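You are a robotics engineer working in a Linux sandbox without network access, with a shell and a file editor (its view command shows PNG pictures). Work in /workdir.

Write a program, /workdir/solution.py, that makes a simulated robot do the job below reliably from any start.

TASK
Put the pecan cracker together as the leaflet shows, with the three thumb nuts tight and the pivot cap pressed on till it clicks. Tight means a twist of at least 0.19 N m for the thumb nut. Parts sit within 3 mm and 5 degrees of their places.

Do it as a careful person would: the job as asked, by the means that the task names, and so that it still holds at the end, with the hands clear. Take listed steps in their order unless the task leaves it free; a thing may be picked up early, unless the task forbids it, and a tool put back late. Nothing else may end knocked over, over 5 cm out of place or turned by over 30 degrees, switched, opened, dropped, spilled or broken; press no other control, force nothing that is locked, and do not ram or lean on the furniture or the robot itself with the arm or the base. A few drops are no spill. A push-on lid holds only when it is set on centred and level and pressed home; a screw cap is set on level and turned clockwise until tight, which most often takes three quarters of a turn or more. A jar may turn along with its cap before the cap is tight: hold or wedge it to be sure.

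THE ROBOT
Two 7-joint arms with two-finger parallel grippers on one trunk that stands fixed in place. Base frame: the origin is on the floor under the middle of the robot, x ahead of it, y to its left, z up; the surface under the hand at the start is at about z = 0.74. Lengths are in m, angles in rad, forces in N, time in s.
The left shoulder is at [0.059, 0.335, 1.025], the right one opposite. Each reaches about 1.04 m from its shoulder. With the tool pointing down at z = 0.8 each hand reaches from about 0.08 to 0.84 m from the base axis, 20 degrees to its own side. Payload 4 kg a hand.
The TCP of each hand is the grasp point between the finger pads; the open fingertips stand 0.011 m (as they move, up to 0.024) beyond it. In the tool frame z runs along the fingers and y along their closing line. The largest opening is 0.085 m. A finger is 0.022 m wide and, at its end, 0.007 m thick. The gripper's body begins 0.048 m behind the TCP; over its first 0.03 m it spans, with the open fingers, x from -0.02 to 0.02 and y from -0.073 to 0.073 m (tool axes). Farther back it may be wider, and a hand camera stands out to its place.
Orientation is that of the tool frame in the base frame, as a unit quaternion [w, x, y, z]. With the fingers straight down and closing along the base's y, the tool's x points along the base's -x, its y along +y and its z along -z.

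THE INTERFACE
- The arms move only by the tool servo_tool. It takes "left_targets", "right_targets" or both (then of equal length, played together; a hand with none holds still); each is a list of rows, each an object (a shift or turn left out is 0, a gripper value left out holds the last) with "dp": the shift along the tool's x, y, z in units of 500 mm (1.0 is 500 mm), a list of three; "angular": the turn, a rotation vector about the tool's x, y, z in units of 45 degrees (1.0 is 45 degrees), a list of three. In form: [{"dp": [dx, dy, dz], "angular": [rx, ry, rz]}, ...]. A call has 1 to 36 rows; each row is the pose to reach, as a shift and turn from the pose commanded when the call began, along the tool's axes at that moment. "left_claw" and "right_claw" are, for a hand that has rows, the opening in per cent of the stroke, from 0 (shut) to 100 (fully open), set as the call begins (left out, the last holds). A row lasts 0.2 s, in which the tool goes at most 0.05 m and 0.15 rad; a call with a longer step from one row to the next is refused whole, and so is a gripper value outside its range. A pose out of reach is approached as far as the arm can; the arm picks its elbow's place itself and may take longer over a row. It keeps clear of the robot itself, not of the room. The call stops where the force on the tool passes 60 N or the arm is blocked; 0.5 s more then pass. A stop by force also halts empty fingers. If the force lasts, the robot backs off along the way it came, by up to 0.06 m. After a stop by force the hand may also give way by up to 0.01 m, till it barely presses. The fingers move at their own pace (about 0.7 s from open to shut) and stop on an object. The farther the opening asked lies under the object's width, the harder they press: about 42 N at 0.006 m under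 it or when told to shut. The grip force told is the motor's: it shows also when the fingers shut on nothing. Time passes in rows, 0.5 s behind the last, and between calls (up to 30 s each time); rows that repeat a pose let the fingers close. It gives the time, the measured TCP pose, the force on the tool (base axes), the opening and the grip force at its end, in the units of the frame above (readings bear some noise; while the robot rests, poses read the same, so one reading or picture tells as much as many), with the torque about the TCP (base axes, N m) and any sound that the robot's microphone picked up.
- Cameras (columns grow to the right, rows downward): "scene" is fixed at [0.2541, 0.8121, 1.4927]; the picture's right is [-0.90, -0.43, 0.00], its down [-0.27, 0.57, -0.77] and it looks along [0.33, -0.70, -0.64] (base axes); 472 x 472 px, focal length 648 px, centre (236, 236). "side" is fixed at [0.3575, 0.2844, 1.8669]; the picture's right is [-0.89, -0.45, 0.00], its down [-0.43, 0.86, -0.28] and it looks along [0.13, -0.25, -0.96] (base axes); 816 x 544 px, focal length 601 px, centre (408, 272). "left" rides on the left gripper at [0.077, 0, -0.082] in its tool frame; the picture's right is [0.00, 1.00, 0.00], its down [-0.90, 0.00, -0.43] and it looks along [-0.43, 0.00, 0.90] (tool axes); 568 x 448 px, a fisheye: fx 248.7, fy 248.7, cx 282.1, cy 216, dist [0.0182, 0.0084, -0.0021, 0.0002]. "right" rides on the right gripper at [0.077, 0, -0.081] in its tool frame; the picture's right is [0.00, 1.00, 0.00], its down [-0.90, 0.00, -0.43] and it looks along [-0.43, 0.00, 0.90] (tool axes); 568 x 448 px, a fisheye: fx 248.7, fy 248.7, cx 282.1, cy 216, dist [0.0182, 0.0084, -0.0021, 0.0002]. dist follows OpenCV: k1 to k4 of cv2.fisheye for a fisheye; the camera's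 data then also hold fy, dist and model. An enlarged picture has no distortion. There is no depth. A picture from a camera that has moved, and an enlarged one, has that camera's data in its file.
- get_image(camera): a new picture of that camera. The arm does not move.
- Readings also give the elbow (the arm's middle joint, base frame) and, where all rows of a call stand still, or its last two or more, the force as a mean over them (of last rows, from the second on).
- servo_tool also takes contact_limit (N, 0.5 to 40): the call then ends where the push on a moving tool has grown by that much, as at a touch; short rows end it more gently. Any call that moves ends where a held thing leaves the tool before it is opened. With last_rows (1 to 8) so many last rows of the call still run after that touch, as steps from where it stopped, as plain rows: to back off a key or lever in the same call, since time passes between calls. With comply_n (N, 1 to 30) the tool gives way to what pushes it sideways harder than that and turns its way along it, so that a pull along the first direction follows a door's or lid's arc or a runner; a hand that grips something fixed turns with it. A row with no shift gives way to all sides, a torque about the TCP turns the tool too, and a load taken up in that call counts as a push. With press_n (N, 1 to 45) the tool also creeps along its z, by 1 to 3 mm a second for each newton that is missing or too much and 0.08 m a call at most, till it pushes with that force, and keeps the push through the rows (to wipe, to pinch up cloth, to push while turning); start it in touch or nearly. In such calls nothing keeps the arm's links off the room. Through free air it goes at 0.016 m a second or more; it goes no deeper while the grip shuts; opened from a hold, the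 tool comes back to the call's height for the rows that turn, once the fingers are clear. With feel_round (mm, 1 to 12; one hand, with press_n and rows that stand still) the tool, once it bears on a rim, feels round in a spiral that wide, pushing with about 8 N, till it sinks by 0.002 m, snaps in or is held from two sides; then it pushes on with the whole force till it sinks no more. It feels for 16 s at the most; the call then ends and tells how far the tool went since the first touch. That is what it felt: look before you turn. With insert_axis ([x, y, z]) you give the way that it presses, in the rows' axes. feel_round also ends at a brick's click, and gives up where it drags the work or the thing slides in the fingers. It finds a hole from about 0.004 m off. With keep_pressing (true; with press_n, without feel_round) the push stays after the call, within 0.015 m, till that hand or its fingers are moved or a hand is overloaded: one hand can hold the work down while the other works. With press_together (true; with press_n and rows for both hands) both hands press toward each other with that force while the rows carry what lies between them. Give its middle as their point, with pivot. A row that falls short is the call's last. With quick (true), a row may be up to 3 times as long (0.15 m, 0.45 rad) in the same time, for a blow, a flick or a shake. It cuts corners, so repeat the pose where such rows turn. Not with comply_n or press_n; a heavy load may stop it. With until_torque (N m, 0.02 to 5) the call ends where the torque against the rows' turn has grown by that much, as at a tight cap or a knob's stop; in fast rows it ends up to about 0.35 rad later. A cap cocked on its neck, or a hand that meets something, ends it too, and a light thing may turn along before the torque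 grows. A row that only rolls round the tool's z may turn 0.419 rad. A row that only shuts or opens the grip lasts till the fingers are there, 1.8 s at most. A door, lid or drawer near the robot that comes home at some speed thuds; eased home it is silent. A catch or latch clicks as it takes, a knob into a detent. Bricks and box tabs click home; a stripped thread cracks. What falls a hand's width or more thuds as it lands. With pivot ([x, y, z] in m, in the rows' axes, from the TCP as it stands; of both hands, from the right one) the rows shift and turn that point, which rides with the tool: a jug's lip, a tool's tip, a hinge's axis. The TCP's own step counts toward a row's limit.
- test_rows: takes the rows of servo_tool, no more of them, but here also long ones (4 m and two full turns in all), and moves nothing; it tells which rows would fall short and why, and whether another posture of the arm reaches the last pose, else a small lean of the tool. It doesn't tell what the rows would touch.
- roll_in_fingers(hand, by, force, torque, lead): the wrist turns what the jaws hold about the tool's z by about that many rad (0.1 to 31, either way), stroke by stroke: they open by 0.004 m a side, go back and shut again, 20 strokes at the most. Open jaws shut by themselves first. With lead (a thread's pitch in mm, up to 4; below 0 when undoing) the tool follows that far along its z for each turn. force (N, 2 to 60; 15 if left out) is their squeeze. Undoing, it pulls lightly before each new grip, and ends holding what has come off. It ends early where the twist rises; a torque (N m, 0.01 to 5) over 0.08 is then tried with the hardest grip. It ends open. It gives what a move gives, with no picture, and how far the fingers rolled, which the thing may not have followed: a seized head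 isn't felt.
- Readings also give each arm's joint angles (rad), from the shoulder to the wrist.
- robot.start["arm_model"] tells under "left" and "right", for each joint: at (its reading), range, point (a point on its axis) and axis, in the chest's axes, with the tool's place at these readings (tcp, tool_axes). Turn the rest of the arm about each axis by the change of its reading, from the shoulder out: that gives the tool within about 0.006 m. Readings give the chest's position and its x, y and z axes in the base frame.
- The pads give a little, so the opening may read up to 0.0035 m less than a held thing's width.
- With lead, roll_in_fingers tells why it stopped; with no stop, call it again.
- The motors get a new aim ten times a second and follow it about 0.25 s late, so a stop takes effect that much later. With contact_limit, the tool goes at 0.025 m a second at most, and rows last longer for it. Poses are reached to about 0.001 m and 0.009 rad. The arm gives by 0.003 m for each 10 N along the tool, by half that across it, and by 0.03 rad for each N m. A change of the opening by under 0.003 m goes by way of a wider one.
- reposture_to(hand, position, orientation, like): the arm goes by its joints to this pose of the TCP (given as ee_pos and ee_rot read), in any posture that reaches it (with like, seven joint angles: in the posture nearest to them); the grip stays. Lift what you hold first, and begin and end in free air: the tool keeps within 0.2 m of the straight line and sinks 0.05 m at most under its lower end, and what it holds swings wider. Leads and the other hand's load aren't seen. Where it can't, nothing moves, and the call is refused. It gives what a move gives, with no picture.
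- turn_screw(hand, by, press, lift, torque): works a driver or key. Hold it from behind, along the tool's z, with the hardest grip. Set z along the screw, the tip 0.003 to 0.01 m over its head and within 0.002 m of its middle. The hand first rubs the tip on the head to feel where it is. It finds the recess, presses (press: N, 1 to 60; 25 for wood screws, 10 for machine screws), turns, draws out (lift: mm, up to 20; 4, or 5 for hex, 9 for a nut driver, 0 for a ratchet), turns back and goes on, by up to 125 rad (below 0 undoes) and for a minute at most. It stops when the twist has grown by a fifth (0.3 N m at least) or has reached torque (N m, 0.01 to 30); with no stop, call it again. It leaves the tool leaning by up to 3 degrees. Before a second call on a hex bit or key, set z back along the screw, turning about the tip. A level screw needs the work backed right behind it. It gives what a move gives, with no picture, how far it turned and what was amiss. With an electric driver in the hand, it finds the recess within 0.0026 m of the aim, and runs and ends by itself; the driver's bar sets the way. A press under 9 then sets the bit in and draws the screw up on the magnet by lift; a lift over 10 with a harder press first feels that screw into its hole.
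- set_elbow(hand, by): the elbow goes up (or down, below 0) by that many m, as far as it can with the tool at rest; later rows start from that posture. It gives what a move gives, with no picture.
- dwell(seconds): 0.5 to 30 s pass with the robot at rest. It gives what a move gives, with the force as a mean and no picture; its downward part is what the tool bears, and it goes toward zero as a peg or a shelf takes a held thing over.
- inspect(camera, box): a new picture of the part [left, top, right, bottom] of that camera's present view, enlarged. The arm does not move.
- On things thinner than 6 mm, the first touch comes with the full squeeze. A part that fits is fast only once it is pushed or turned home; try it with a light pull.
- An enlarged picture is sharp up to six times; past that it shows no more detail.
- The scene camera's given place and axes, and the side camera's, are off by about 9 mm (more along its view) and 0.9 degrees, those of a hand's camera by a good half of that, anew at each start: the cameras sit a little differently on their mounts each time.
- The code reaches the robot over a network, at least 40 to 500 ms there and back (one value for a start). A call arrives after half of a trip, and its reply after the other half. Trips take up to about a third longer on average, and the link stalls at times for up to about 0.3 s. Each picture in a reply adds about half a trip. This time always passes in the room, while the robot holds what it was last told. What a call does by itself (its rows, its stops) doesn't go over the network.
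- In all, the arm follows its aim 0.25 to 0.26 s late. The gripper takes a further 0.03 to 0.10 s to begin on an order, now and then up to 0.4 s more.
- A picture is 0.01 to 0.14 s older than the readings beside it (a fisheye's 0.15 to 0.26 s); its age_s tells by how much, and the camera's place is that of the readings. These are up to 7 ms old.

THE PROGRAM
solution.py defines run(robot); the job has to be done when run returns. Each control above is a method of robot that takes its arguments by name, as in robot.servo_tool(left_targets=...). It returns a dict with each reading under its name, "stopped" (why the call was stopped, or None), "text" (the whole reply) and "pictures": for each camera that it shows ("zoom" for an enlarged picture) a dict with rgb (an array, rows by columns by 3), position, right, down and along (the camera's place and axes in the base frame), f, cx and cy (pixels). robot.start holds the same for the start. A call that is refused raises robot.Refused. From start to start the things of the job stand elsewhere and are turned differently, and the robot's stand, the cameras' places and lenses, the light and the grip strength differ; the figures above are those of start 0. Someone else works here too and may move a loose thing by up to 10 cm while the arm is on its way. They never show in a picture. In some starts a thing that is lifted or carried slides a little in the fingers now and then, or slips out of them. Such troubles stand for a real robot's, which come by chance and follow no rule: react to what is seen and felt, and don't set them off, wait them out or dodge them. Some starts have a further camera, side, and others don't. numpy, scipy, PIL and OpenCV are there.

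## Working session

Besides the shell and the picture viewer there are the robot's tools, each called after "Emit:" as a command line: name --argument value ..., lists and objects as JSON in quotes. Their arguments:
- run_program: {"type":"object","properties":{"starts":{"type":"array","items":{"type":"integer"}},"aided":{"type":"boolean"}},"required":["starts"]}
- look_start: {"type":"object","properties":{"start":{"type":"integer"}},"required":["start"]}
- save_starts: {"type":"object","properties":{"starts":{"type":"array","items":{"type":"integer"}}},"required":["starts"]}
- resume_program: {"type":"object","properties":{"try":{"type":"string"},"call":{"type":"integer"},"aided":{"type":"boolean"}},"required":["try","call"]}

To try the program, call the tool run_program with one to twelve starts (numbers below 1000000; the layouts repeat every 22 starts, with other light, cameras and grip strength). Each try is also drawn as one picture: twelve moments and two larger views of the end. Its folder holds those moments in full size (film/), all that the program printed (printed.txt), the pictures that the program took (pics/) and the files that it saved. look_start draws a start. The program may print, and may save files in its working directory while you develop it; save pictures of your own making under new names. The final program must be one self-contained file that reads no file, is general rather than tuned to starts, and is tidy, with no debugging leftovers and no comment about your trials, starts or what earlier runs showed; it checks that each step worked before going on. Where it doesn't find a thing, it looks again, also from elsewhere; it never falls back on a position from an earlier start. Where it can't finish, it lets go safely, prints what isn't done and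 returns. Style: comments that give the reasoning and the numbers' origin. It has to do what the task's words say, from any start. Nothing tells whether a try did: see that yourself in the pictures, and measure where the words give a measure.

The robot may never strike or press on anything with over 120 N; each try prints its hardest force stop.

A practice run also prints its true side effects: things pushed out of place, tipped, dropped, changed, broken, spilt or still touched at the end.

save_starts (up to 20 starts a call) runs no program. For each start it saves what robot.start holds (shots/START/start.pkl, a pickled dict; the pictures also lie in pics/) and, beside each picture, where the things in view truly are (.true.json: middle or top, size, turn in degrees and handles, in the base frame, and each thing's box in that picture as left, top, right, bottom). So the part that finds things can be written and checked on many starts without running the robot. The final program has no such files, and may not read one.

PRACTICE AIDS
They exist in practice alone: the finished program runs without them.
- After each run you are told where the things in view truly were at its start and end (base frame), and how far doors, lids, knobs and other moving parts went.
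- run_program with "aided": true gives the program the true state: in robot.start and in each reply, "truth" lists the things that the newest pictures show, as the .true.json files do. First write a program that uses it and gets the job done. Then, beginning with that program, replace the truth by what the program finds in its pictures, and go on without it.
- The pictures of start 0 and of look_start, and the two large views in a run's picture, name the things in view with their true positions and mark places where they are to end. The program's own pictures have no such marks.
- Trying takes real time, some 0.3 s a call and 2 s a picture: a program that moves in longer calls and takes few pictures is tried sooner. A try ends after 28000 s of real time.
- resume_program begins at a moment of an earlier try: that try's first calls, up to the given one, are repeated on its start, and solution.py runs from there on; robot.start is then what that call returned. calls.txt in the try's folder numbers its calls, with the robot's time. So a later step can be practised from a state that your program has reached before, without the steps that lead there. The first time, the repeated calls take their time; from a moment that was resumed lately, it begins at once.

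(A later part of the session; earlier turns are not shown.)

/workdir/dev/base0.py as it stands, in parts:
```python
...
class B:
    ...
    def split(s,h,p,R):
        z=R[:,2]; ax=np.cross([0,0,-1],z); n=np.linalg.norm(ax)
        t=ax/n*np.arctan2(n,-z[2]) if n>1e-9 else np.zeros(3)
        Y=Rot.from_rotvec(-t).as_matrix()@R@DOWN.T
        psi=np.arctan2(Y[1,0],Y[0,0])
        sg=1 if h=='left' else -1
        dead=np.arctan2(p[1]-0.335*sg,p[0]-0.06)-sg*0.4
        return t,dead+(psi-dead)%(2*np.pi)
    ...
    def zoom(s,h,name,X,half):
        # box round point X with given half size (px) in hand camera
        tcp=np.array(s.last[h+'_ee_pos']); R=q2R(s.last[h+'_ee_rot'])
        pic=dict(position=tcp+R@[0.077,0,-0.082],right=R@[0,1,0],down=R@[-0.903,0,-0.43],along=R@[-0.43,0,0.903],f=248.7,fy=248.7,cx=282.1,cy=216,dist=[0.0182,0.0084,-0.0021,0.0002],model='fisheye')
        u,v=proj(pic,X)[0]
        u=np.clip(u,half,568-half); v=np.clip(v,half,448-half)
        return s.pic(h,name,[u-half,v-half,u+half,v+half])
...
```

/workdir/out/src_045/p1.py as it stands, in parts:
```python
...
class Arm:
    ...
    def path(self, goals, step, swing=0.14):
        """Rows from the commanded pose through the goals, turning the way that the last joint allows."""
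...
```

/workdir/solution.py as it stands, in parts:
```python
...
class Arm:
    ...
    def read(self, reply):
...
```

```bash
cd /workdir && grep -il "click" runs/*/log.txt runs/*/printed.txt 2>/dev/null | wc -l; ls -d runs/* | wc -l; grep -i "click" runs/03[0-9]*/log.txt runs/04*/log.txt 2>/dev/null | cut -c1-230 | tail -30; cat dev/log.py | head -70
```

```text
3
174


# ================= development wrapper (not part of the final program)
import pickle as _pk, time as _time, traceback as _tb, sys as _sys
_L=open('log.txt','w',buffering=1); _R={'views':[],'fits':[]}; _t0=_time.time(); _S={'truth':[]}
np.set_printoptions(precision=2,suppress=True,linewidth=250)
def _log(*a): print('%4.0f'%(_time.time()-_t0),*a,file=_L)
_KN={'bed':('bed',(0,0),0),'block':('anvil',(-6,0),0),'ram':('ram',(32,0),0),'plate':('keeper',(0,0),90),'lever':('lever',(-71.5,-13),0),'bar':('bar',(0,0),0),'guard':('guard',(0,0),0),'nut':('nut',(0,0),0),'cap':('cap',(0,0),0),'tray':('tray',(0,0),0)}
def _name(shape): return next((k.name for k in KINDS.values() if k.shape is shape),'?')
def _truth(name,T,tr):
    c=[]
    for t in tr or []:
        k=t['name'].split()[-1]
        if k in _KN and _KN[k][0]==name:
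            _,o,y=_KN[k]; c.append((flat(*t['centre'][:2],t['foot_top_z'][0],t['yaw']*DEG)@flat(o[0]*MM,o[1]*MM,0,y*DEG),t.get('tilt')))
    if not c: return ''
    X,tilt=min(c,key=lambda c:norm(c[0][:3,3]-T[:3,3])); d=difference(levelled(T),X); p=KINDS[name].period
    return 'err %s yaw %.0f truetilt %s'%(d[:3]*1e3,wrap(d[5]*2*np.pi/p)*p/2/np.pi/DEG if p else 0,tilt)
_read=Arm.read
def _r(s,reply):
    _read(s,reply)
    if 'truth' in reply: _S['truth']=reply['truth']
Arm.read=_r
_play=Arm.play
def _p(s,poses,opening=None,**o):
    goal=poses[-1]; r=_play(s,poses,opening,**o); d=difference(s.pose,goal); x=s.reply
    if 'quiet' in _S and not r and not x.get('heard'): _S['quiet'].append(round(s.torque[2]*100)); return r
    _log('  play',s.name[0],len(poses),'t=%.0f'%x['t'],'goal',np.round(goal[:3,3]*1e3,1),'off',d[:3]*1e3,'%.1f'%(norm(d[3:])/DEG),'open %.1f G%.0f'%(s.opening*1e3,x[s.name+'_grip_force']),'F',s.force,'M',np.array(x[s.name+'_ft_torque']),'q567 %.1f %.1f %.1f'%tuple(s.joints[4:]),' '.join('%s=%s'%(k[:5],v) for k,v in o.items()),'STOP '+r.replace('stopped in ','').replace('the ','')[:60] if r else '',{k:v for k,v in x.items() if 'sound' in k or 'heard' in k} or '')
    if r and not('torque grew' in r or 'changed by as much' in r) or 'sound' in x['text']: _log('     TEXT',' | '.join(l for l in x['text'].split('\n') if not l.startswith(('left_','right_','chest','t:','truth')))[:500])
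    return r
Arm.play=_p
_vi=View.__init__
def _v(s,picture,arm):
    _vi(s,picture,arm); s.n=len(_R['views'])
    _R['views'].append(dict({k:v for k,v in picture.items() if k!='rgb'},png=cv2.imencode('.png',picture['rgb'])[1].tobytes() if _KEEP else None,arm=arm.name,tool=arm.pose,mount=arm.mount,fix=arm.fix,opening=arm.opening))
    _log('  view',s.n,arm.name[0],'f %.0f'%s.f)
View.__init__=_v
_look=Arm.look
class _Spy:
    def __init__(s,r): s.r=r
    def __getattr__(s,k):
        v=getattr(s.r,k)
        if k not in('inspect','servo_tool'): return v
        def f(**a):
            _S['calls']=_S.get('calls',0)+1; x=v(**a)
            if k=='inspect': _S['truth']=x.get('truth')
            return x
        return f
_fit=fit
def fit(shape,T,views,doubt,reaches,things=(),axes=np.eye(3),calibrate=False):
    r=_fit(shape,T,views,doubt,reaches,things,axes,calibrate); f=_sys._getframe(1); who=[]
    while f: who.append(f.f_code.co_name); f=f.f_back
    if 'find' not in who and 'find_propped' not in who:
        n=_name(shape); d=difference(r[0],T); tag=next(w for w in who if w not in('rate','settle','<genexpr>','tried'))
        _R['fits'].append(dict(tag=tag,name=n,T0=T,T=r[0],q=r[1],seen=r[2],views=[v.n for v in views],fix=views[0].arm.fix,things=[(_name(s),X) for s,X in things],truth=_S['truth'],doubt=doubt,reaches=reaches,axes=axes))
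        if not(tag=='see_held' and who[1]=='<genexpr>'): _log('  fit#%d'%(len(_R['fits'])-1),tag,n,'v',[v.n for v in views],'q %.2f seen %.2f'%r[1:],'moved',d[:3]*1e3,d[3:]/DEG,'lean %.1f'%(norm(lean_and_yaw(r[0])[0])/DEG),_truth(n,r[0],_S['truth']))
    return r
_find=find
def find(kind,views,*a,**k):
    r=_find(kind,views,*a,**k); _log(' find',kind.name,r and ('%.2f'%r[0],apply(r[1],kind.shape.middle)*1e3,'%.0f'%(lean_and_yaw(r[1])[1]/DEG)),r and _truth(kind.name,r[1],_S.get('start')) or ''); return r
_plan=Job.plan
def _pl(s,part,place):
    p,d=_plan(s,part,place); _log('PLAN',part.name,p.arm.name,'grip',p.grip.tips*1e3,p.grip.width*1e3,'tilt %.0f cost %.1f'%(np.arccos(min(1,-(p.take@p.tool)[2,2]))/DEG,p.cost),'direct' if d else 'staged'); return p,d
Job.plan=_pl
def _wrap(n):
    f=getattr(Job,n)
    def g(s,*a,**k):
        _log(n.upper(),*[getattr(x,'name','') for x in a],'call',_S.get('calls'))
        _R.setdefault('states',{})[_S.get('calls')]=dict(things=[(t.name,t.pose.tolist(),t.step and [x is t.step for x in STEPS].index(True)) for t in s.things],arms=[(r.fix.tolist(),r.mount.tolist(),r.aim.tolist(),r.doubt.tolist(),r.calibrated) for r in s.arms],busy=s.busy and s.busy.name,held=s.held and (s.things.index(s.held.part),s.held.hold.tolist(),s.held.width))
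        try: return f(s,*a,**k)
```

```bash
cd /workdir && python - <<'E'
from PIL import Image, ImageDraw
import glob,os
fs=sorted(glob.glob('runs/045_start635/pics/*zoom.png'))[-28:-8]
W=256
M=Image.new('RGB',(W*5,W*4))
for i,f in enumerate(fs):
    im=Image.open(f).convert('RGB'); im.thumbnail((W,W)); ImageDraw.Draw(im).text((3,3),os.path.basename(f),fill='red')
    M.paste(im,(i%5*W,i//5*W))
M.save('out/m635.png')
E
```

```text
(no output)
```

View /workdir/out/m635.png

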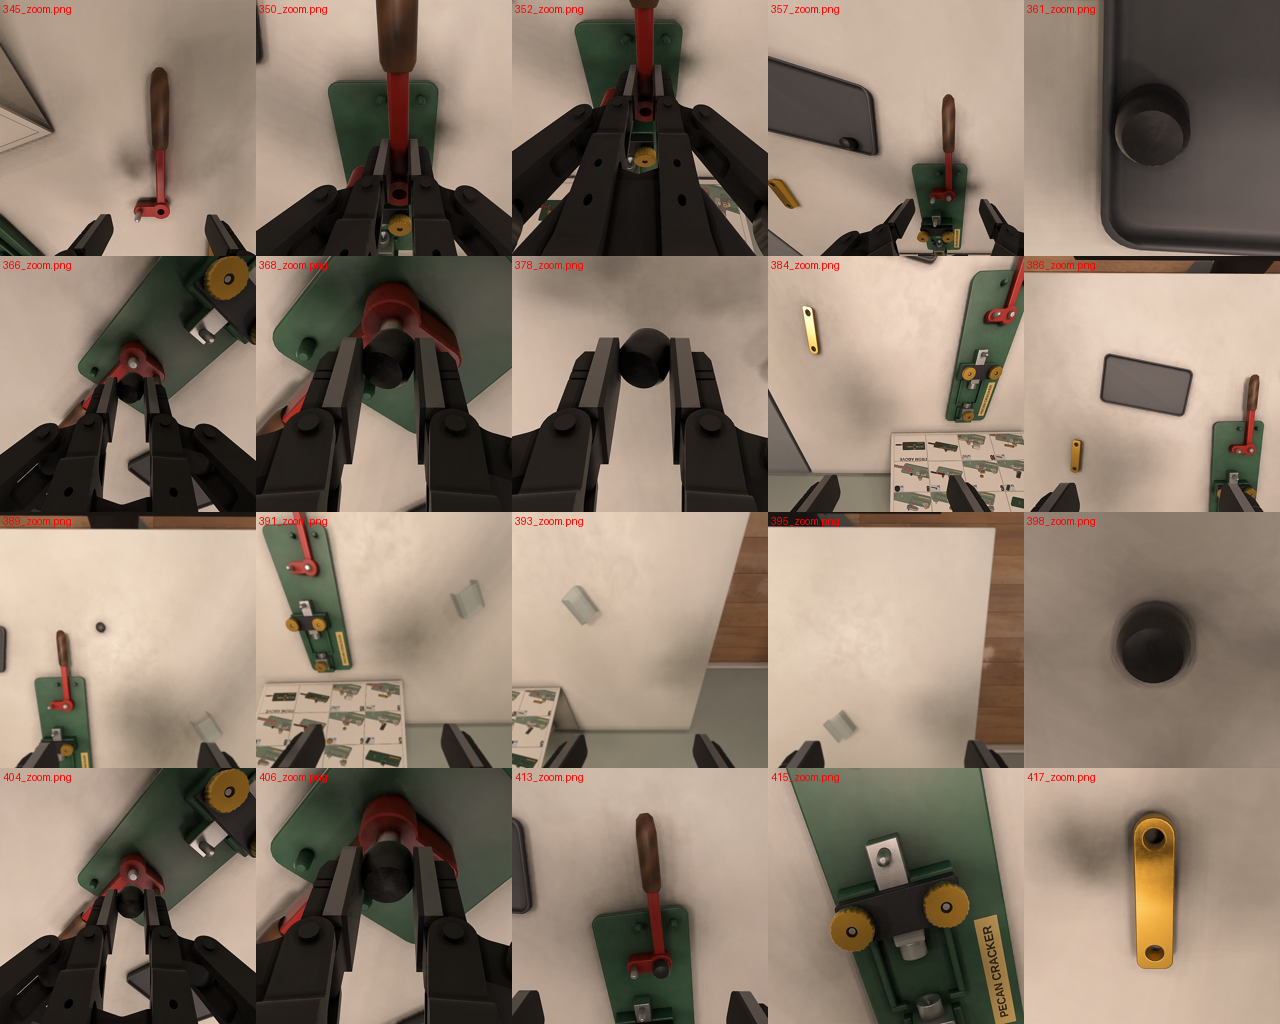

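```bash
cd /workdir && grep -il "click" runs/*/log.txt runs/*/printed.txt 2>/dev/null; grep -hi "click" runs/*/log.txt runs/*/printed.txt 2>/dev/null | cut -c1-300 | head; echo; grep -hi "heard\|sound" runs/*/log.txt | sed 's/.*\({.*}\).*/\1/' | cut -c1-160 | sort | uniq -c | sort -rn | head; echo; f=$(grep -l PRESS_CAP runs/*/log.txt | tail -1); echo $f; grep -A4 PRESS_CAP $f | cut -c1-260; sed -n 70,110p dev/log.py | cut -c1-260
```

```text
runs/019_start220/log.txt
runs/019_start220/printed.txt
runs/045_start635/printed.txt
2339 TROUBLE the cap doesn't click on
Starting anew at the cap: the cap doesn't click on.
Trouble: the cap doesn't click on.

     45 {'heard': 'snap'}
      3 {'heard': 'pop'}
      2 {'heard': 'thud'}
      1 {'heard': 'thud, thud'}
      1 1110      TEXT right joints allow a turn about the tool's z of: [2.967, -4.014] | heard: snap
      1 1086      TEXT right joints allow a turn about the tool's z of: [4.014, -3.142] | heard: snap

runs/044_start616/log.txt
3773 PRESS_CAP call 926
3781   play r 31 t=2907 goal [707.2  -2.  759.6] off [ 0.73  1.3  42.4 ] 0.5 open 19.6 G28 F [2.3 2.3 1.6] M [ 0.03 -0.16 -0.01] q567 -0.2 1.3 0.4 conta=18 STOP row 12 (right hand): force on tool changed by as much as was {'heard': 'snap'}
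3785   play r 19 t=2908 goal [707.9  -0.7 810. ] off [ 0.   0.1 -8. ] 0.2 open 19.6 G27 F [ 3.4  1.  -0.2] M [ 0.   -0.17 -0.03] q567 -0.2 1.3 0.4 conta=3 STOP row 3 (right hand): force on tool changed by as much as was  
3787   play r 3 t=2910 goal [707.9  -0.6 802. ] off [-0.8 -1.8  0.1] 0.7 open 27.8 G0 F [-0.5  0.4 -0.1] M [ 0.03  0.01 -0.01] q567 -0.2 1.3 0.4   
3788   play r 4 t=2911 goal [707.5  -1.5 862.1] off [0.5  0.3  0.25] 0.3 open 27.8 G0 F [-0.5  0.  -0.5] M [ 0.   -0.01  0.  ] q567 -0.2 1.5 0.4   
        try: return f(s,*a,**k)
        except Trouble as e:
            if not getattr(e,'told',0): _log('TROUBLE',e); e.told=1
            raise
    setattr(Job,n,g)
for _n in ('mount','insert','tighten','check','set_down','seek','calibrate','survey','clear_hand','press_cap','shove','see_fallen_in','drag_bed'):
    if hasattr(Job,_n): _wrap(_n)
_wr=Job.wring
def _w(s,poses,axis):
    _S['quiet']=[]; r=_wr(s,poses,axis); _log('WRING %.2f'%r,_S.pop('quiet')); return r
Job.wring=_w
_st=Arm.straighten
def _s(s):
    q=np.array(s.joints); p=s.pose[:3,3]; _st(s); _log('STRAIGHTEN',s.name,q,p,np.array(s.joints),s.reply['stopped'])
Arm.straighten=_s
_KEEP=True
_run=run
def run(robot):
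    _S['start']=robot.start.get('truth')
    try: _run(_Spy(robot)); _log('END')
    except Exception: _log(_tb.format_exc()); print(_tb.format_exc()[-400:])
    finally: _pk.dump(_R,open('rec.pkl','wb')); _L.close()
```

```bash
cd /workdir && python - <<'E'
import glob,collections
c=collections.Counter()
for f in sorted(glob.glob('runs/*/log.txt')):
    L=open(f).read().split('\n')
    for i,l in enumerate(L):
        if 'PRESS_CAP' in l:
            seg=[]
            for m in L[i+1:i+14]:
                if 'TROUBLE' in m: seg.append(m); break
                if ' play ' in m and 'conta=' not in m: break
                seg.append(m)
            s='\n'.join(seg); k=('snap' in s,'TROUBLE' not in s)
            c[k]+=1
            if k!=(True,True): print(f,k,'\n',s[:900])
print(c)
E
grep -n -i "trial\|run 0\|start 0\|earlier run\|debug\|TODO\|open(\|pickle\|truth" solution.py; grep -c "" solution.py; cmp solution.py runs/045_start643/solution.py && echo "same as tried"; sed -n 1,30p solution.py
```

```text
runs/019_start220/log.txt (True, False) 
 2331   play r 23 t=1697 goal [707.4  -0.1 783.8] off [-0.53 -0.47 15.32] 0.3 open 19.7 G32 F [-8.7 -4.1 19. ] M [-0.06  0.18  0.06] q7 0.1 conta=20  {'heard': 'snap'}
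2339   play r 13 t=1700 goal [707.4  -0.1 786.8] off [-0.43 -0.37 12.22] 0.1 open 19.7 G32 F [-6.4 -5.4 16.3] M [-0.09  0.12  0.  ] q7 0.1 conta=3  
2339 TROUBLE the cap doesn't click on
Counter({(True, True): 41, (True, False): 1})
1621
same as tried
"""Assemble the pecan cracker in the leaflet's order.

The hand cameras look the table over, and each thing is found by laying its known outline on the pictures' edges.
A part is measured again just before it is taken, and once more in the fingers, in one picture with the bed, so that
the camera's own error drops out. It is then lowered by feel and checked: nuts by their twist, the cap by a light
pull, the rest by eye. After any trouble the hand is cleared, the table is looked over anew and the step is repeated.
"""
import collections
import functools
import itertools

import cv2
import numpy as np
from scipy.sparse import csr_matrix
from scipy.spatial.transform import Rotation

MM = 1e-3
DEG = np.pi / 180
TABLE = 0.74                       # height of the work surface, from the task's text
AHEAD, ACROSS, UP = np.eye(3)


class Trouble(Exception):
    """A step didn't work; the text says which."""


# ---------------------------------------------------------------- poses (4 x 4 matrices)

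def frame(place=(0, 0, 0), turn=(0, 0, 0)):
    T = np.eye(4)
```

View /workdir/runs/045_start640/film.png

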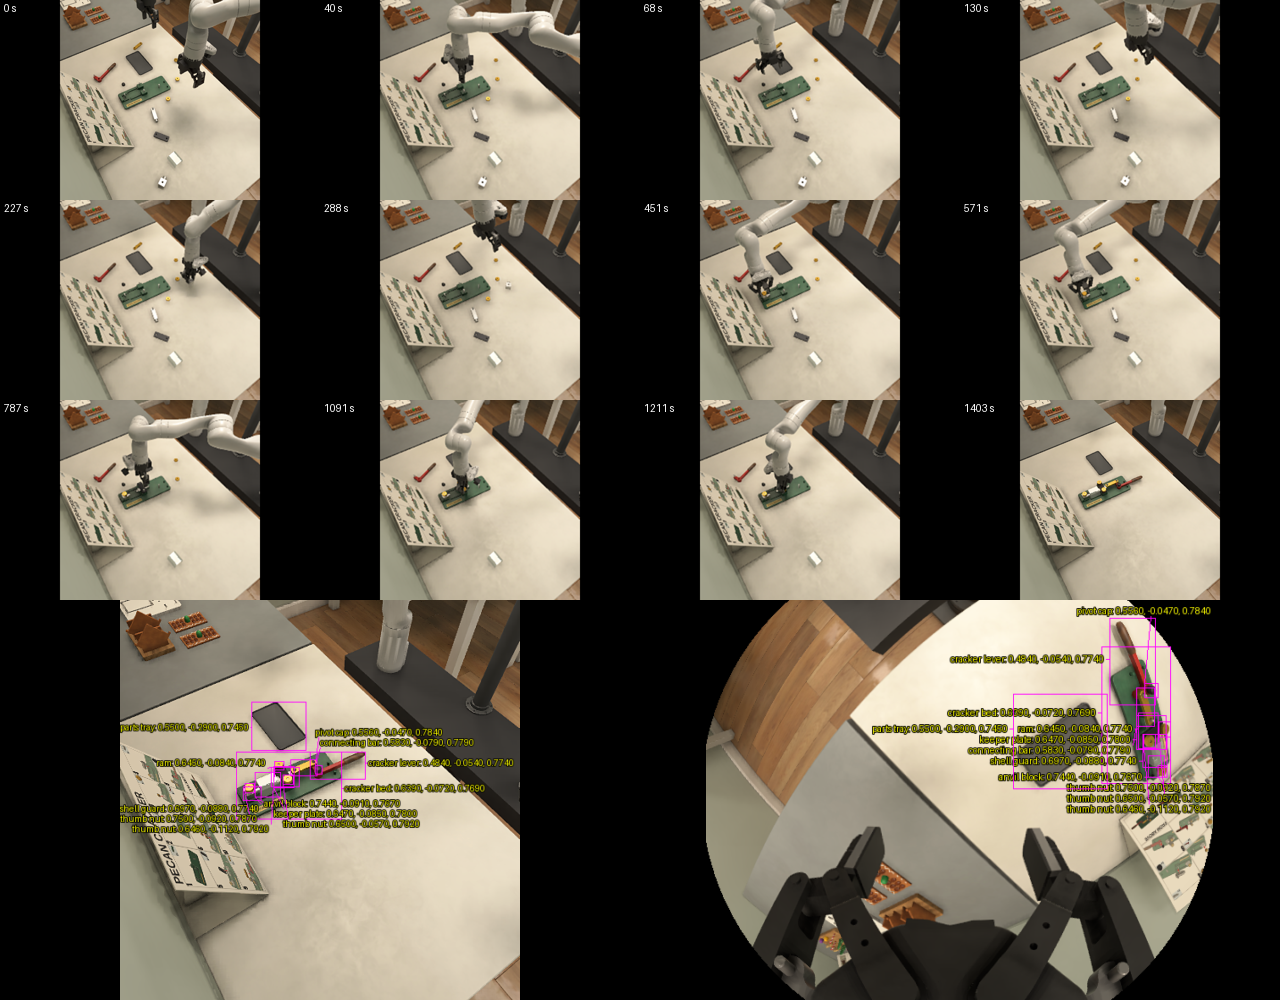

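View /workdir/runs/045_start634/film.png

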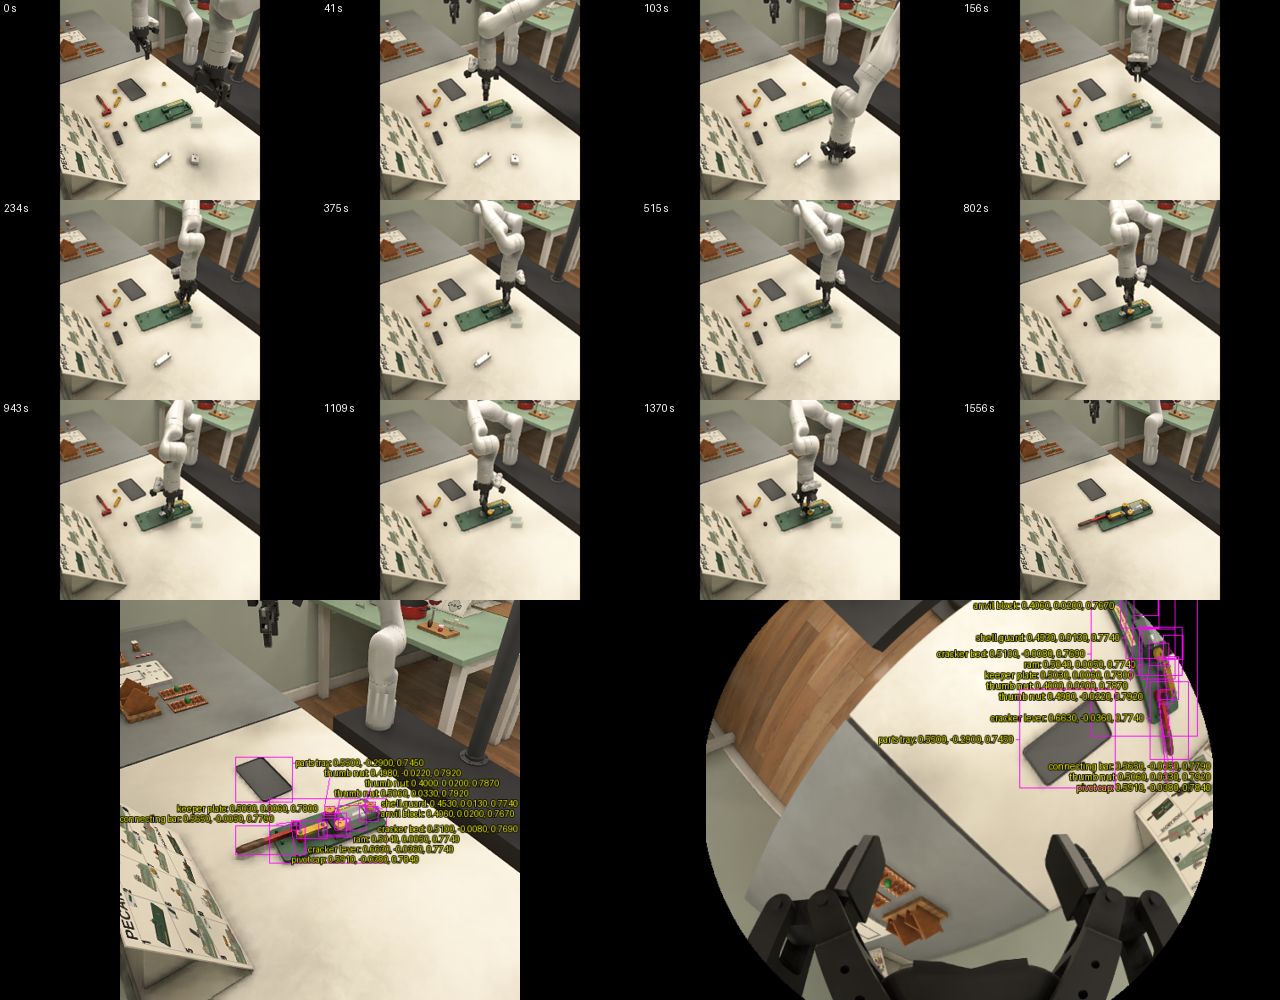

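Emit:
run_program --starts '[644,645,646,647,648,649,650,651,652,653,654]' --aided false

```text
start 644: the program ran to its end; ended at 1174 s after 380 calls; force stops 0; side effects: none; picture: runs/046_start644/film.png
truly, at the start (base frame, m): cracker bed middle [0.629, -0.004, 0.769], turned 10.0 degrees; anvil block middle [0.515, 0.276, 0.753], turned -2.0 degrees; ram middle [0.574, 0.143, 0.76], turned 44.0 degrees; keeper plate middle [0.627, 0.4, 0.745], turned 149.0 degrees; cracker lever middle [0.744, -0.341, 0.76], turned -118.0 degrees; connecting bar middle [0.581, -0.485, 0.745], turned -55.0 degrees; shell guard middle [0.68, 0.211, 0.76], turned 151.0 degrees; thumb nut middle [0.564, -0.301, 0.751], turned -29.0 degrees; thumb nut middle [0.751, -0.191, 0.747], turned -88.0 degrees; thumb nut middle [0.437, -0.295, 0.747], turned -41.0 degrees; pivot cap middle [0.34, -0.137, 0.748], turned 71.0 degrees; parts tray middle [0.555, -0.241, 0.745], turned -84.0 degrees; leaflet middle [0.915, 0.038, 0.873], turned -96.0 degrees
truly, at the end (base frame, m): cracker bed middle [0.601, -0.006, 0.769], turned 22.0 degrees; anvil block middle [0.497, -0.034, 0.767], turned 22.0 degrees; ram middle [0.59, 0.003, 0.774], turned 21.0 degrees; keeper plate middle [0.588, 0.003, 0.78], turned -158.0 degrees; cracker lever middle [0.748, 0.048, 0.774], turned 22.0 degrees; connecting bar middle [0.648, 0.025, 0.779], turned 22.0 degrees; shell guard middle [0.541, -0.017, 0.774], turned 22.0 degrees; thumb nut middle [0.492, -0.037, 0.787], turned 68.0 degrees; thumb nut middle [0.577, 0.028, 0.792], turned -18.0 degrees; thumb nut middle [0.598, -0.024, 0.792], turned 76.0 degrees; pivot cap middle [0.686, 0.009, 0.783], turned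 -147.0 degrees; parts tray middle [0.555, -0.241, 0.745], turned -84.0 degrees
Trouble: the nut slipped out of the fingers.
The cracker is assembled.

start 645: the program ran to its end; ended at 1163 s after 395 calls; force stops 0; side effects: none; picture: runs/046_start645/film.png
truly, at the start (base frame, m): cracker bed middle [0.668, 0.083, 0.769], turned 9.0 degrees; anvil block middle [0.551, 0.264, 0.753], turned -139.0 degrees; ram middle [0.456, 0.275, 0.76], turned -142.0 degrees; keeper plate middle [0.842, 0.373, 0.745], turned 134.0 degrees; cracker lever middle [0.791, -0.162, 0.76], turned -90.0 degrees; connecting bar middle [0.415, 0.069, 0.745], turned -101.0 degrees; shell guard middle [0.749, 0.291, 0.76], turned 15.0 degrees; thumb nut middle [0.482, 0.09, 0.747], turned -16.0 degrees; thumb nut middle [0.659, -0.197, 0.747], turned -97.0 degrees; thumb nut middle [0.688, -0.275, 0.747], turned 33.0 degrees; pivot cap middle [0.649, -0.115, 0.748], turned 147.0 degrees; parts tray middle [0.55, -0.19, 0.745], turned -90.0 degrees
truly, at the end (base frame, m): cracker bed middle [0.624, 0.08, 0.769], turned 28.0 degrees; anvil block middle [0.524, 0.041, 0.767], turned 27.0 degrees; ram middle [0.612, 0.087, 0.774], turned 27.0 degrees; keeper plate middle [0.61, 0.087, 0.78], turned -153.0 degrees; cracker lever middle [0.764, 0.148, 0.774], turned 28.0 degrees; connecting bar middle [0.667, 0.115, 0.779], turned 28.0 degrees; shell guard middle [0.566, 0.062, 0.774], turned 28.0 degrees; thumb nut middle [0.519, 0.038, 0.787], turned 107.0 degrees; thumb nut middle [0.597, 0.111, 0.792], turned 64.0 degrees; thumb nut middle [0.623, 0.061, 0.792], turned -156.0 degrees; pivot cap middle [0.707, 0.103, 0.783], turned 169.0 degrees
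Trouble: the keeper slipped out of the fingers.
Trouble: the fingers didn't close on the nut.
The cracker is assembled.

start 646: the program ran to its end; ended at 757 s after 306 calls; force stops 0; side effects: none; picture: runs/046_start646/film.png
truly, at the start (base frame, m): cracker bed middle [0.495, -0.074, 0.769], turned 16.0 degrees; anvil block middle [0.726, 0.244, 0.753], turned -109.0 degrees; ram middle [0.566, 0.281, 0.76], turned -104.0 degrees; keeper plate middle [0.735, 0.051, 0.745], turned 66.0 degrees; cracker lever middle [0.785, -0.465, 0.76], turned -109.0 degrees; connecting bar middle [0.445, -0.44, 0.745], turned 94.0 degrees; shell guard middle [0.738, -0.047, 0.76], turned 110.0 degrees; thumb nut middle [0.589, -0.225, 0.747], turned -132.0 degrees; thumb nut middle [0.698, -0.249, 0.747], turned -61.0 degrees; thumb nut middle [0.62, -0.296, 0.749], turned 83.0 degrees; pivot cap middle [0.468, -0.244, 0.748], turned -44.0 degrees; parts tray middle [0.577, -0.366, 0.745], turned -76.0 degrees
truly, at the end (base frame, m): cracker bed middle [0.495, -0.074, 0.769], turned 16.0 degrees; anvil block middle [0.388, -0.091, 0.767], turned 16.0 degrees; ram middle [0.484, -0.064, 0.774], turned 16.0 degrees; keeper plate middle [0.482, -0.064, 0.78], turned 16.0 degrees; cracker lever middle [0.785, -0.465, 0.76], turned -109.0 degrees; connecting bar middle [0.445, -0.44, 0.745], turned 94.0 degrees; shell guard middle [0.738, -0.047, 0.76], turned 110.0 degrees; thumb nut middle [0.383, -0.093, 0.787], turned 22.0 degrees; thumb nut middle [0.698, -0.249, 0.747], turned -61.0 degrees; thumb nut middle [0.474, -0.038, 0.798], turned -179.0 degrees; pivot cap middle [0.468, -0.244, 0.748], turned -44.0 degrees
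Trouble: the fingers met something on the way to the nut.
Trouble: the cracker's bed is nowhere to be seen.
Trouble: the cracker's bed is nowhere to be seen.
Trouble: the cracker's bed is nowhere to be seen.
Trouble: the cracker's bed is nowhere to be seen.
Trouble: the cracker's bed is nowhere to be seen.
Trouble: the cracker's bed is nowhere to be seen.
Trouble: the cracker's bed is nowhere to be seen.
Not done: nut, nut, lever, cap, bar, guard.

start 647: the program ran to its end; ended at 1116 s after 373 calls; force stops 0; side effects: none; picture: runs/046_start647/film.png
truly, at the start (base frame, m): cracker bed middle [0.532, 0.185, 0.769], turned 0.0 degrees; anvil block middle [0.644, 0.318, 0.753], turned 141.0 degrees; ram middle [0.749, 0.107, 0.76], turned 77.0 degrees; keeper plate middle [0.84, 0.397, 0.745], turned 176.0 degrees; cracker lever middle [0.763, -0.084, 0.76], turned -72.0 degrees; connecting bar middle [0.655, 0.022, 0.745], turned 109.0 degrees; shell guard middle [0.492, 0.348, 0.76], turned 102.0 degrees; thumb nut middle [0.729, -0.22, 0.747], turned 73.0 degrees; thumb nut middle [0.664, -0.091, 0.747], turned 138.0 degrees; thumb nut middle [0.409, -0.185, 0.747], turned 153.0 degrees; pivot cap middle [0.665, -0.29, 0.748], turned -30.0 degrees; parts tray middle [0.55, -0.19, 0.745], turned -90.0 degrees
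truly, at the end (base frame, m): cracker bed middle [0.532, 0.185, 0.769], turned 0.0 degrees; anvil block middle [0.426, 0.197, 0.767], turned 0.0 degrees; ram middle [0.524, 0.197, 0.774], turned 1.0 degrees; keeper plate middle [0.522, 0.197, 0.78], turned -180.0 degrees; cracker lever middle [0.687, 0.181, 0.774], turned 1.0 degrees; connecting bar middle [0.586, 0.198, 0.779], turned 0.0 degrees; shell guard middle [0.472, 0.197, 0.774], turned -180.0 degrees; thumb nut middle [0.522, 0.169, 0.792], turned -53.0 degrees; thumb nut middle [0.419, 0.196, 0.787], turned 157.0 degrees; thumb nut middle [0.522, 0.225, 0.792], turned -53.0 degrees; pivot cap middle [0.616, 0.167, 0.783], turned 151.0 degrees
The cracker is assembled.

start 648: the program ran to its end; ended at 1066 s after 367 calls; force stops 0; side effects: none; picture: runs/046_start648/film.png
truly, at the start (base frame, m): cracker bed middle [0.655, 0.129, 0.769], turned -88.0 degrees; anvil block middle [0.701, 0.538, 0.753], turned -44.0 degrees; ram middle [0.486, 0.131, 0.76], turned 63.0 degrees; keeper plate middle [0.923, 0.367, 0.745], turned 146.0 degrees; cracker lever middle [0.734, -0.188, 0.76], turned 1.0 degrees; connecting bar middle [0.389, -0.206, 0.745], turned 92.0 degrees; shell guard middle [0.777, 0.117, 0.76], turned -52.0 degrees; thumb nut middle [0.698, -0.104, 0.747], turned -12.0 degrees; thumb nut middle [0.545, 0.019, 0.747], turned 4.0 degrees; thumb nut middle [0.568, -0.219, 0.751], turned -174.0 degrees; pivot cap middle [0.423, 0.011, 0.748], turned -88.0 degrees; parts tray middle [0.559, -0.216, 0.745], turned -97.0 degrees
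truly, at the end (base frame, m): cracker bed middle [0.656, 0.129, 0.769], turned -88.0 degrees; anvil block middle [0.663, 0.237, 0.767], turned -88.0 degrees; ram middle [0.667, 0.137, 0.774], turned -88.0 degrees; keeper plate middle [0.668, 0.14, 0.78], turned 92.0 degrees; cracker lever middle [0.657, -0.027, 0.774], turned -88.0 degrees; connecting bar middle [0.67, 0.075, 0.779], turned -87.0 degrees; shell guard middle [0.666, 0.19, 0.774], turned 92.0 degrees; thumb nut middle [0.695, 0.141, 0.792], turned 57.0 degrees; thumb nut middle [0.663, 0.243, 0.787], turned -106.0 degrees; thumb nut middle [0.639, 0.138, 0.792], turned -104.0 degrees; pivot cap middle [0.641, 0.045, 0.784], turned 25.0 degrees; parts tray middle [0.559, -0.216, 0.745], turned -97.0 degrees
Trouble: the nut isn't where it was.
The cracker is assembled.

start 649: the program ran to its end; ended at 1057 s after 386 calls; force stops 0; side effects: none; picture: runs/046_start649/film.png
truly, at the start (base frame, m): cracker bed middle [0.66, 0.02, 0.769], turned -90.0 degrees; anvil block middle [0.465, 0.104, 0.753], turned -100.0 degrees; ram middle [0.68, 0.263, 0.76], turned 82.0 degrees; keeper plate middle [0.781, 0.132, 0.745], turned 92.0 degrees; cracker lever middle [0.785, -0.315, 0.76], turned -94.0 degrees; connecting bar middle [0.773, -0.177, 0.745], turned -132.0 degrees; shell guard middle [0.55, 0.144, 0.76], turned 28.0 degrees; thumb nut middle [0.505, -0.064, 0.747], turned -19.0 degrees; thumb nut middle [0.708, -0.292, 0.747], turned 62.0 degrees; thumb nut middle [0.643, -0.339, 0.747], turned -175.0 degrees; pivot cap middle [0.451, -0.119, 0.748], turned 83.0 degrees; parts tray middle [0.55, -0.29, 0.745], turned -90.0 degrees
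truly, at the end (base frame, m): cracker bed middle [0.66, 0.02, 0.769], turned -90.0 degrees; anvil block middle [0.672, 0.127, 0.767], turned -90.0 degrees; ram middle [0.672, 0.027, 0.774], turned -90.0 degrees; keeper plate middle [0.671, 0.03, 0.78], turned -90.0 degrees; cracker lever middle [0.655, -0.135, 0.774], turned -90.0 degrees; connecting bar middle [0.671, -0.034, 0.779], turned -90.0 degrees; shell guard middle [0.672, 0.08, 0.774], turned -90.0 degrees; thumb nut middle [0.672, 0.133, 0.787], turned 25.0 degrees; thumb nut middle [0.7, 0.03, 0.792], turned -170.0 degrees; thumb nut middle [0.644, 0.03, 0.792], turned -107.0 degrees; pivot cap middle [0.642, -0.064, 0.783], turned -165.0 degrees; parts tray middle [0.55, -0.29, 0.745], turned -90.0 degrees
The cracker is assembled.

start 650: the program ran to its end; ended at 1252 s after 424 calls; force stops 0; side effects: none; picture: runs/046_start650/film.png
truly, at the start (base frame, m): cracker bed middle [0.539, 0.159, 0.769], turned 180.0 degrees; anvil block middle [0.768, 0.323, 0.753], turned -1.0 degrees; ram middle [0.64, 0.3, 0.76], turned -96.0 degrees; keeper plate middle [0.758, 0.137, 0.745], turned 104.0 degrees; cracker lever middle [0.721, -0.103, 0.76], turned -32.0 degrees; connecting bar middle [0.492, -0.039, 0.745], turned -147.0 degrees; shell guard middle [0.581, 0.05, 0.76], turned -172.0 degrees; thumb nut middle [0.836, -0.39, 0.747], turned 135.0 degrees; thumb nut middle [0.472, -0.138, 0.747], turned -39.0 degrees; thumb nut middle [0.571, -0.143, 0.747], turned -20.0 degrees; pivot cap middle [0.779, -0.308, 0.748], turned -24.0 degrees; parts tray middle [0.6, -0.29, 0.745], turned -90.0 degrees
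truly, at the end (base frame, m): cracker bed middle [0.539, 0.159, 0.769], turned 180.0 degrees; anvil block middle [0.645, 0.146, 0.767], turned 179.0 degrees; ram middle [0.546, 0.147, 0.774], turned 180.0 degrees; keeper plate middle [0.549, 0.147, 0.78], turned 0.0 degrees; cracker lever middle [0.383, 0.165, 0.774], turned 179.0 degrees; connecting bar middle [0.484, 0.147, 0.779], turned 179.0 degrees; shell guard middle [0.598, 0.146, 0.774], turned 180.0 degrees; thumb nut middle [0.549, 0.175, 0.792], turned 150.0 degrees; thumb nut middle [0.549, 0.119, 0.792], turned 138.0 degrees; thumb nut middle [0.652, 0.147, 0.787], turned -161.0 degrees; pivot cap middle [0.455, 0.178, 0.783], turned 82.0 degrees; parts tray middle [0.6, -0.29, 0.745], turned -90.0 degrees
The cracker is assembled.

start 651: the program ran to its end; ended at 1076 s after 358 calls; force stops 0; side effects: none; picture: runs/046_start651/film.png
truly, at the start (base frame, m): cracker bed middle [0.502, 0.176, 0.769], turned -9.0 degrees; anvil block middle [0.534, -0.044, 0.753], turned 8.0 degrees; ram middle [0.664, 0.398, 0.76], turned -124.0 degrees; keeper plate middle [0.882, 0.335, 0.745], turned -100.0 degrees; cracker lever middle [0.916, -0.347, 0.76], turned -91.0 degrees; connecting bar middle [0.658, -0.122, 0.745], turned 135.0 degrees; shell guard middle [0.756, 0.204, 0.76], turned -5.0 degrees; thumb nut middle [0.436, -0.23, 0.751], turned 30.0 degrees; thumb nut middle [0.746, -0.455, 0.747], turned -74.0 degrees; thumb nut middle [0.688, -0.334, 0.747], turned -141.0 degrees; pivot cap middle [0.491, -0.245, 0.752], turned -26.0 degrees; parts tray middle [0.452, -0.192, 0.745], turned -70.0 degrees
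truly, at the end (base frame, m): cracker bed middle [0.502, 0.176, 0.769], turned -9.0 degrees; anvil block middle [0.398, 0.205, 0.767], turned -9.0 degrees; ram middle [0.496, 0.189, 0.774], turned -9.0 degrees; keeper plate middle [0.494, 0.189, 0.78], turned 171.0 degrees; cracker lever middle [0.655, 0.145, 0.774], turned -10.0 degrees; connecting bar middle [0.557, 0.18, 0.779], turned -10.0 degrees; shell guard middle [0.445, 0.198, 0.774], turned -9.0 degrees; thumb nut middle [0.392, 0.206, 0.787], turned -63.0 degrees; thumb nut middle [0.489, 0.162, 0.792], turned 91.0 degrees; thumb nut middle [0.498, 0.217, 0.792], turned -111.0 degrees; pivot cap middle [0.582, 0.144, 0.783], turned -15.0 degrees; parts tray middle [0.452, -0.192, 0.745], turned -70.0 degrees
The cracker is assembled.

start 652: the program ran to its end; ended at 1204 s after 410 calls; force stops 0; side effects: none; picture: runs/046_start652/film.png
truly, at the start (base frame, m): cracker bed middle [0.565, 0.075, 0.769], turned -177.0 degrees; anvil block middle [0.566, 0.512, 0.753], turned -158.0 degrees; ram middle [0.755, 0.097, 0.76], turned -67.0 degrees; keeper plate middle [0.87, 0.439, 0.745], turned 176.0 degrees; cracker lever middle [0.757, -0.195, 0.76], turned -80.0 degrees; connecting bar middle [0.654, -0.155, 0.745], turned -85.0 degrees; shell guard middle [0.704, 0.233, 0.76], turned 23.0 degrees; thumb nut middle [0.619, 0.273, 0.747], turned 3.0 degrees; thumb nut middle [0.635, 0.208, 0.747], turned 4.0 degrees; thumb nut middle [0.371, 0.049, 0.747], turned -46.0 degrees; pivot cap middle [0.436, -0.199, 0.752], turned 83.0 degrees; parts tray middle [0.469, -0.163, 0.745], turned -87.0 degrees
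truly, at the end (base frame, m): cracker bed middle [0.565, 0.075, 0.769], turned -177.0 degrees; anvil block middle [0.673, 0.069, 0.767], turned -177.0 degrees; ram middle [0.575, 0.064, 0.774], turned -177.0 degrees; keeper plate middle [0.577, 0.064, 0.78], turned -177.0 degrees; cracker lever middle [0.41, 0.071, 0.774], turned -177.0 degrees; connecting bar middle [0.513, 0.06, 0.779], turned -177.0 degrees; shell guard middle [0.625, 0.066, 0.774], turned 3.0 degrees; thumb nut middle [0.575, 0.091, 0.792], turned -155.0 degrees; thumb nut middle [0.679, 0.069, 0.787], turned 83.0 degrees; thumb nut middle [0.578, 0.035, 0.792], turned 115.0 degrees; pivot cap middle [0.481, 0.088, 0.783], turned -52.0 degrees
Trouble: the anvil slipped out of the fingers.
Trouble: the lever slipped out of the fingers.
The cracker is assembled.

start 653: the program ran to its end; ended at 1316 s after 444 calls; force stops 0; side effects: none; picture: runs/046_start653/film.png
truly, at the start (base frame, m): cracker bed middle [0.518, 0.205, 0.769], turned 164.0 degrees; anvil block middle [0.652, 0.457, 0.753], turned -39.0 degrees; ram middle [0.663, 0.361, 0.76], turned -166.0 degrees; keeper plate middle [0.742, 0.541, 0.745], turned -51.0 degrees; cracker lever middle [0.441, 0.008, 0.76], turned -155.0 degrees; connecting bar middle [0.432, -0.125, 0.745], turned -171.0 degrees; shell guard middle [0.78, 0.265, 0.76], turned -14.0 degrees; thumb nut middle [0.716, -0.088, 0.751], turned -164.0 degrees; thumb nut middle [0.511, -0.398, 0.747], turned 15.0 degrees; thumb nut middle [0.801, -0.187, 0.747], turned -64.0 degrees; pivot cap middle [0.587, -0.219, 0.748], turned 16.0 degrees; parts tray middle [0.673, -0.072, 0.745], turned -57.0 degrees
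truly, at the end (base frame, m): cracker bed middle [0.518, 0.205, 0.769], turned 164.0 degrees; anvil block middle [0.617, 0.163, 0.767], turned 164.0 degrees; ram middle [0.523, 0.19, 0.774], turned 164.0 degrees; keeper plate middle [0.525, 0.19, 0.78], turned -16.0 degrees; cracker lever middle [0.37, 0.252, 0.774], turned 164.0 degrees; connecting bar middle [0.463, 0.207, 0.779], turned 164.0 degrees; shell guard middle [0.572, 0.176, 0.774], turned -16.0 degrees; thumb nut middle [0.623, 0.162, 0.787], turned 160.0 degrees; thumb nut middle [0.532, 0.217, 0.792], turned 157.0 degrees; thumb nut middle [0.516, 0.163, 0.792], turned 3.0 degrees; pivot cap middle [0.442, 0.245, 0.784], turned -161.0 degrees
Trouble: the nut slipped out of the fingers.
The cracker is assembled.

start 654: the program ran to its end; ended at 1465 s after 472 calls; force stops 0; side effects: none; picture: runs/046_start654/film.png
truly, at the start (base frame, m): cracker bed middle [0.726, -0.105, 0.769], turned -96.0 degrees; anvil block middle [0.6, 0.052, 0.753], turned 82.0 degrees; ram middle [0.68, 0.314, 0.76], turned -176.0 degrees; keeper plate middle [0.946, 0.147, 0.745], turned 69.0 degrees; cracker lever middle [0.525, -0.11, 0.76], turned 175.0 degrees; connecting bar middle [0.52, -0.217, 0.745], turned -9.0 degrees; shell guard middle [0.727, 0.111, 0.76], turned -53.0 degrees; thumb nut middle [0.758, -0.327, 0.747], turned -31.0 degrees; thumb nut middle [0.691, -0.309, 0.747], turned 28.0 degrees; thumb nut middle [0.821, -0.331, 0.747], turned 178.0 degrees; pivot cap middle [0.555, -0.326, 0.752], turned 43.0 degrees; parts tray middle [0.571, -0.385, 0.745], turned -79.0 degrees
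truly, at the end (base frame, m): cracker bed middle [0.726, -0.105, 0.769], turned -96.0 degrees; anvil block middle [0.75, 0.0, 0.767], turned -96.0 degrees; ram middle [0.738, -0.099, 0.774], turned -96.0 degrees; keeper plate middle [0.74, -0.096, 0.78], turned 84.0 degrees; cracker lever middle [0.704, -0.259, 0.774], turned -96.0 degrees; connecting bar middle [0.731, -0.161, 0.779], turned -97.0 degrees; shell guard middle [0.744, -0.047, 0.774], turned -96.0 degrees; thumb nut middle [0.767, -0.099, 0.792], turned 26.0 degrees; thumb nut middle [0.75, 0.006, 0.787], turned 147.0 degrees; thumb nut middle [0.711, -0.093, 0.792], turned 180.0 degrees; pivot cap middle [0.699, -0.187, 0.783], turned 127.0 degrees; parts tray middle [0.571, -0.385, 0.745], turned -79.0 degrees
Trouble: the ram slipped out of the fingers.
The cracker is assembled.
```

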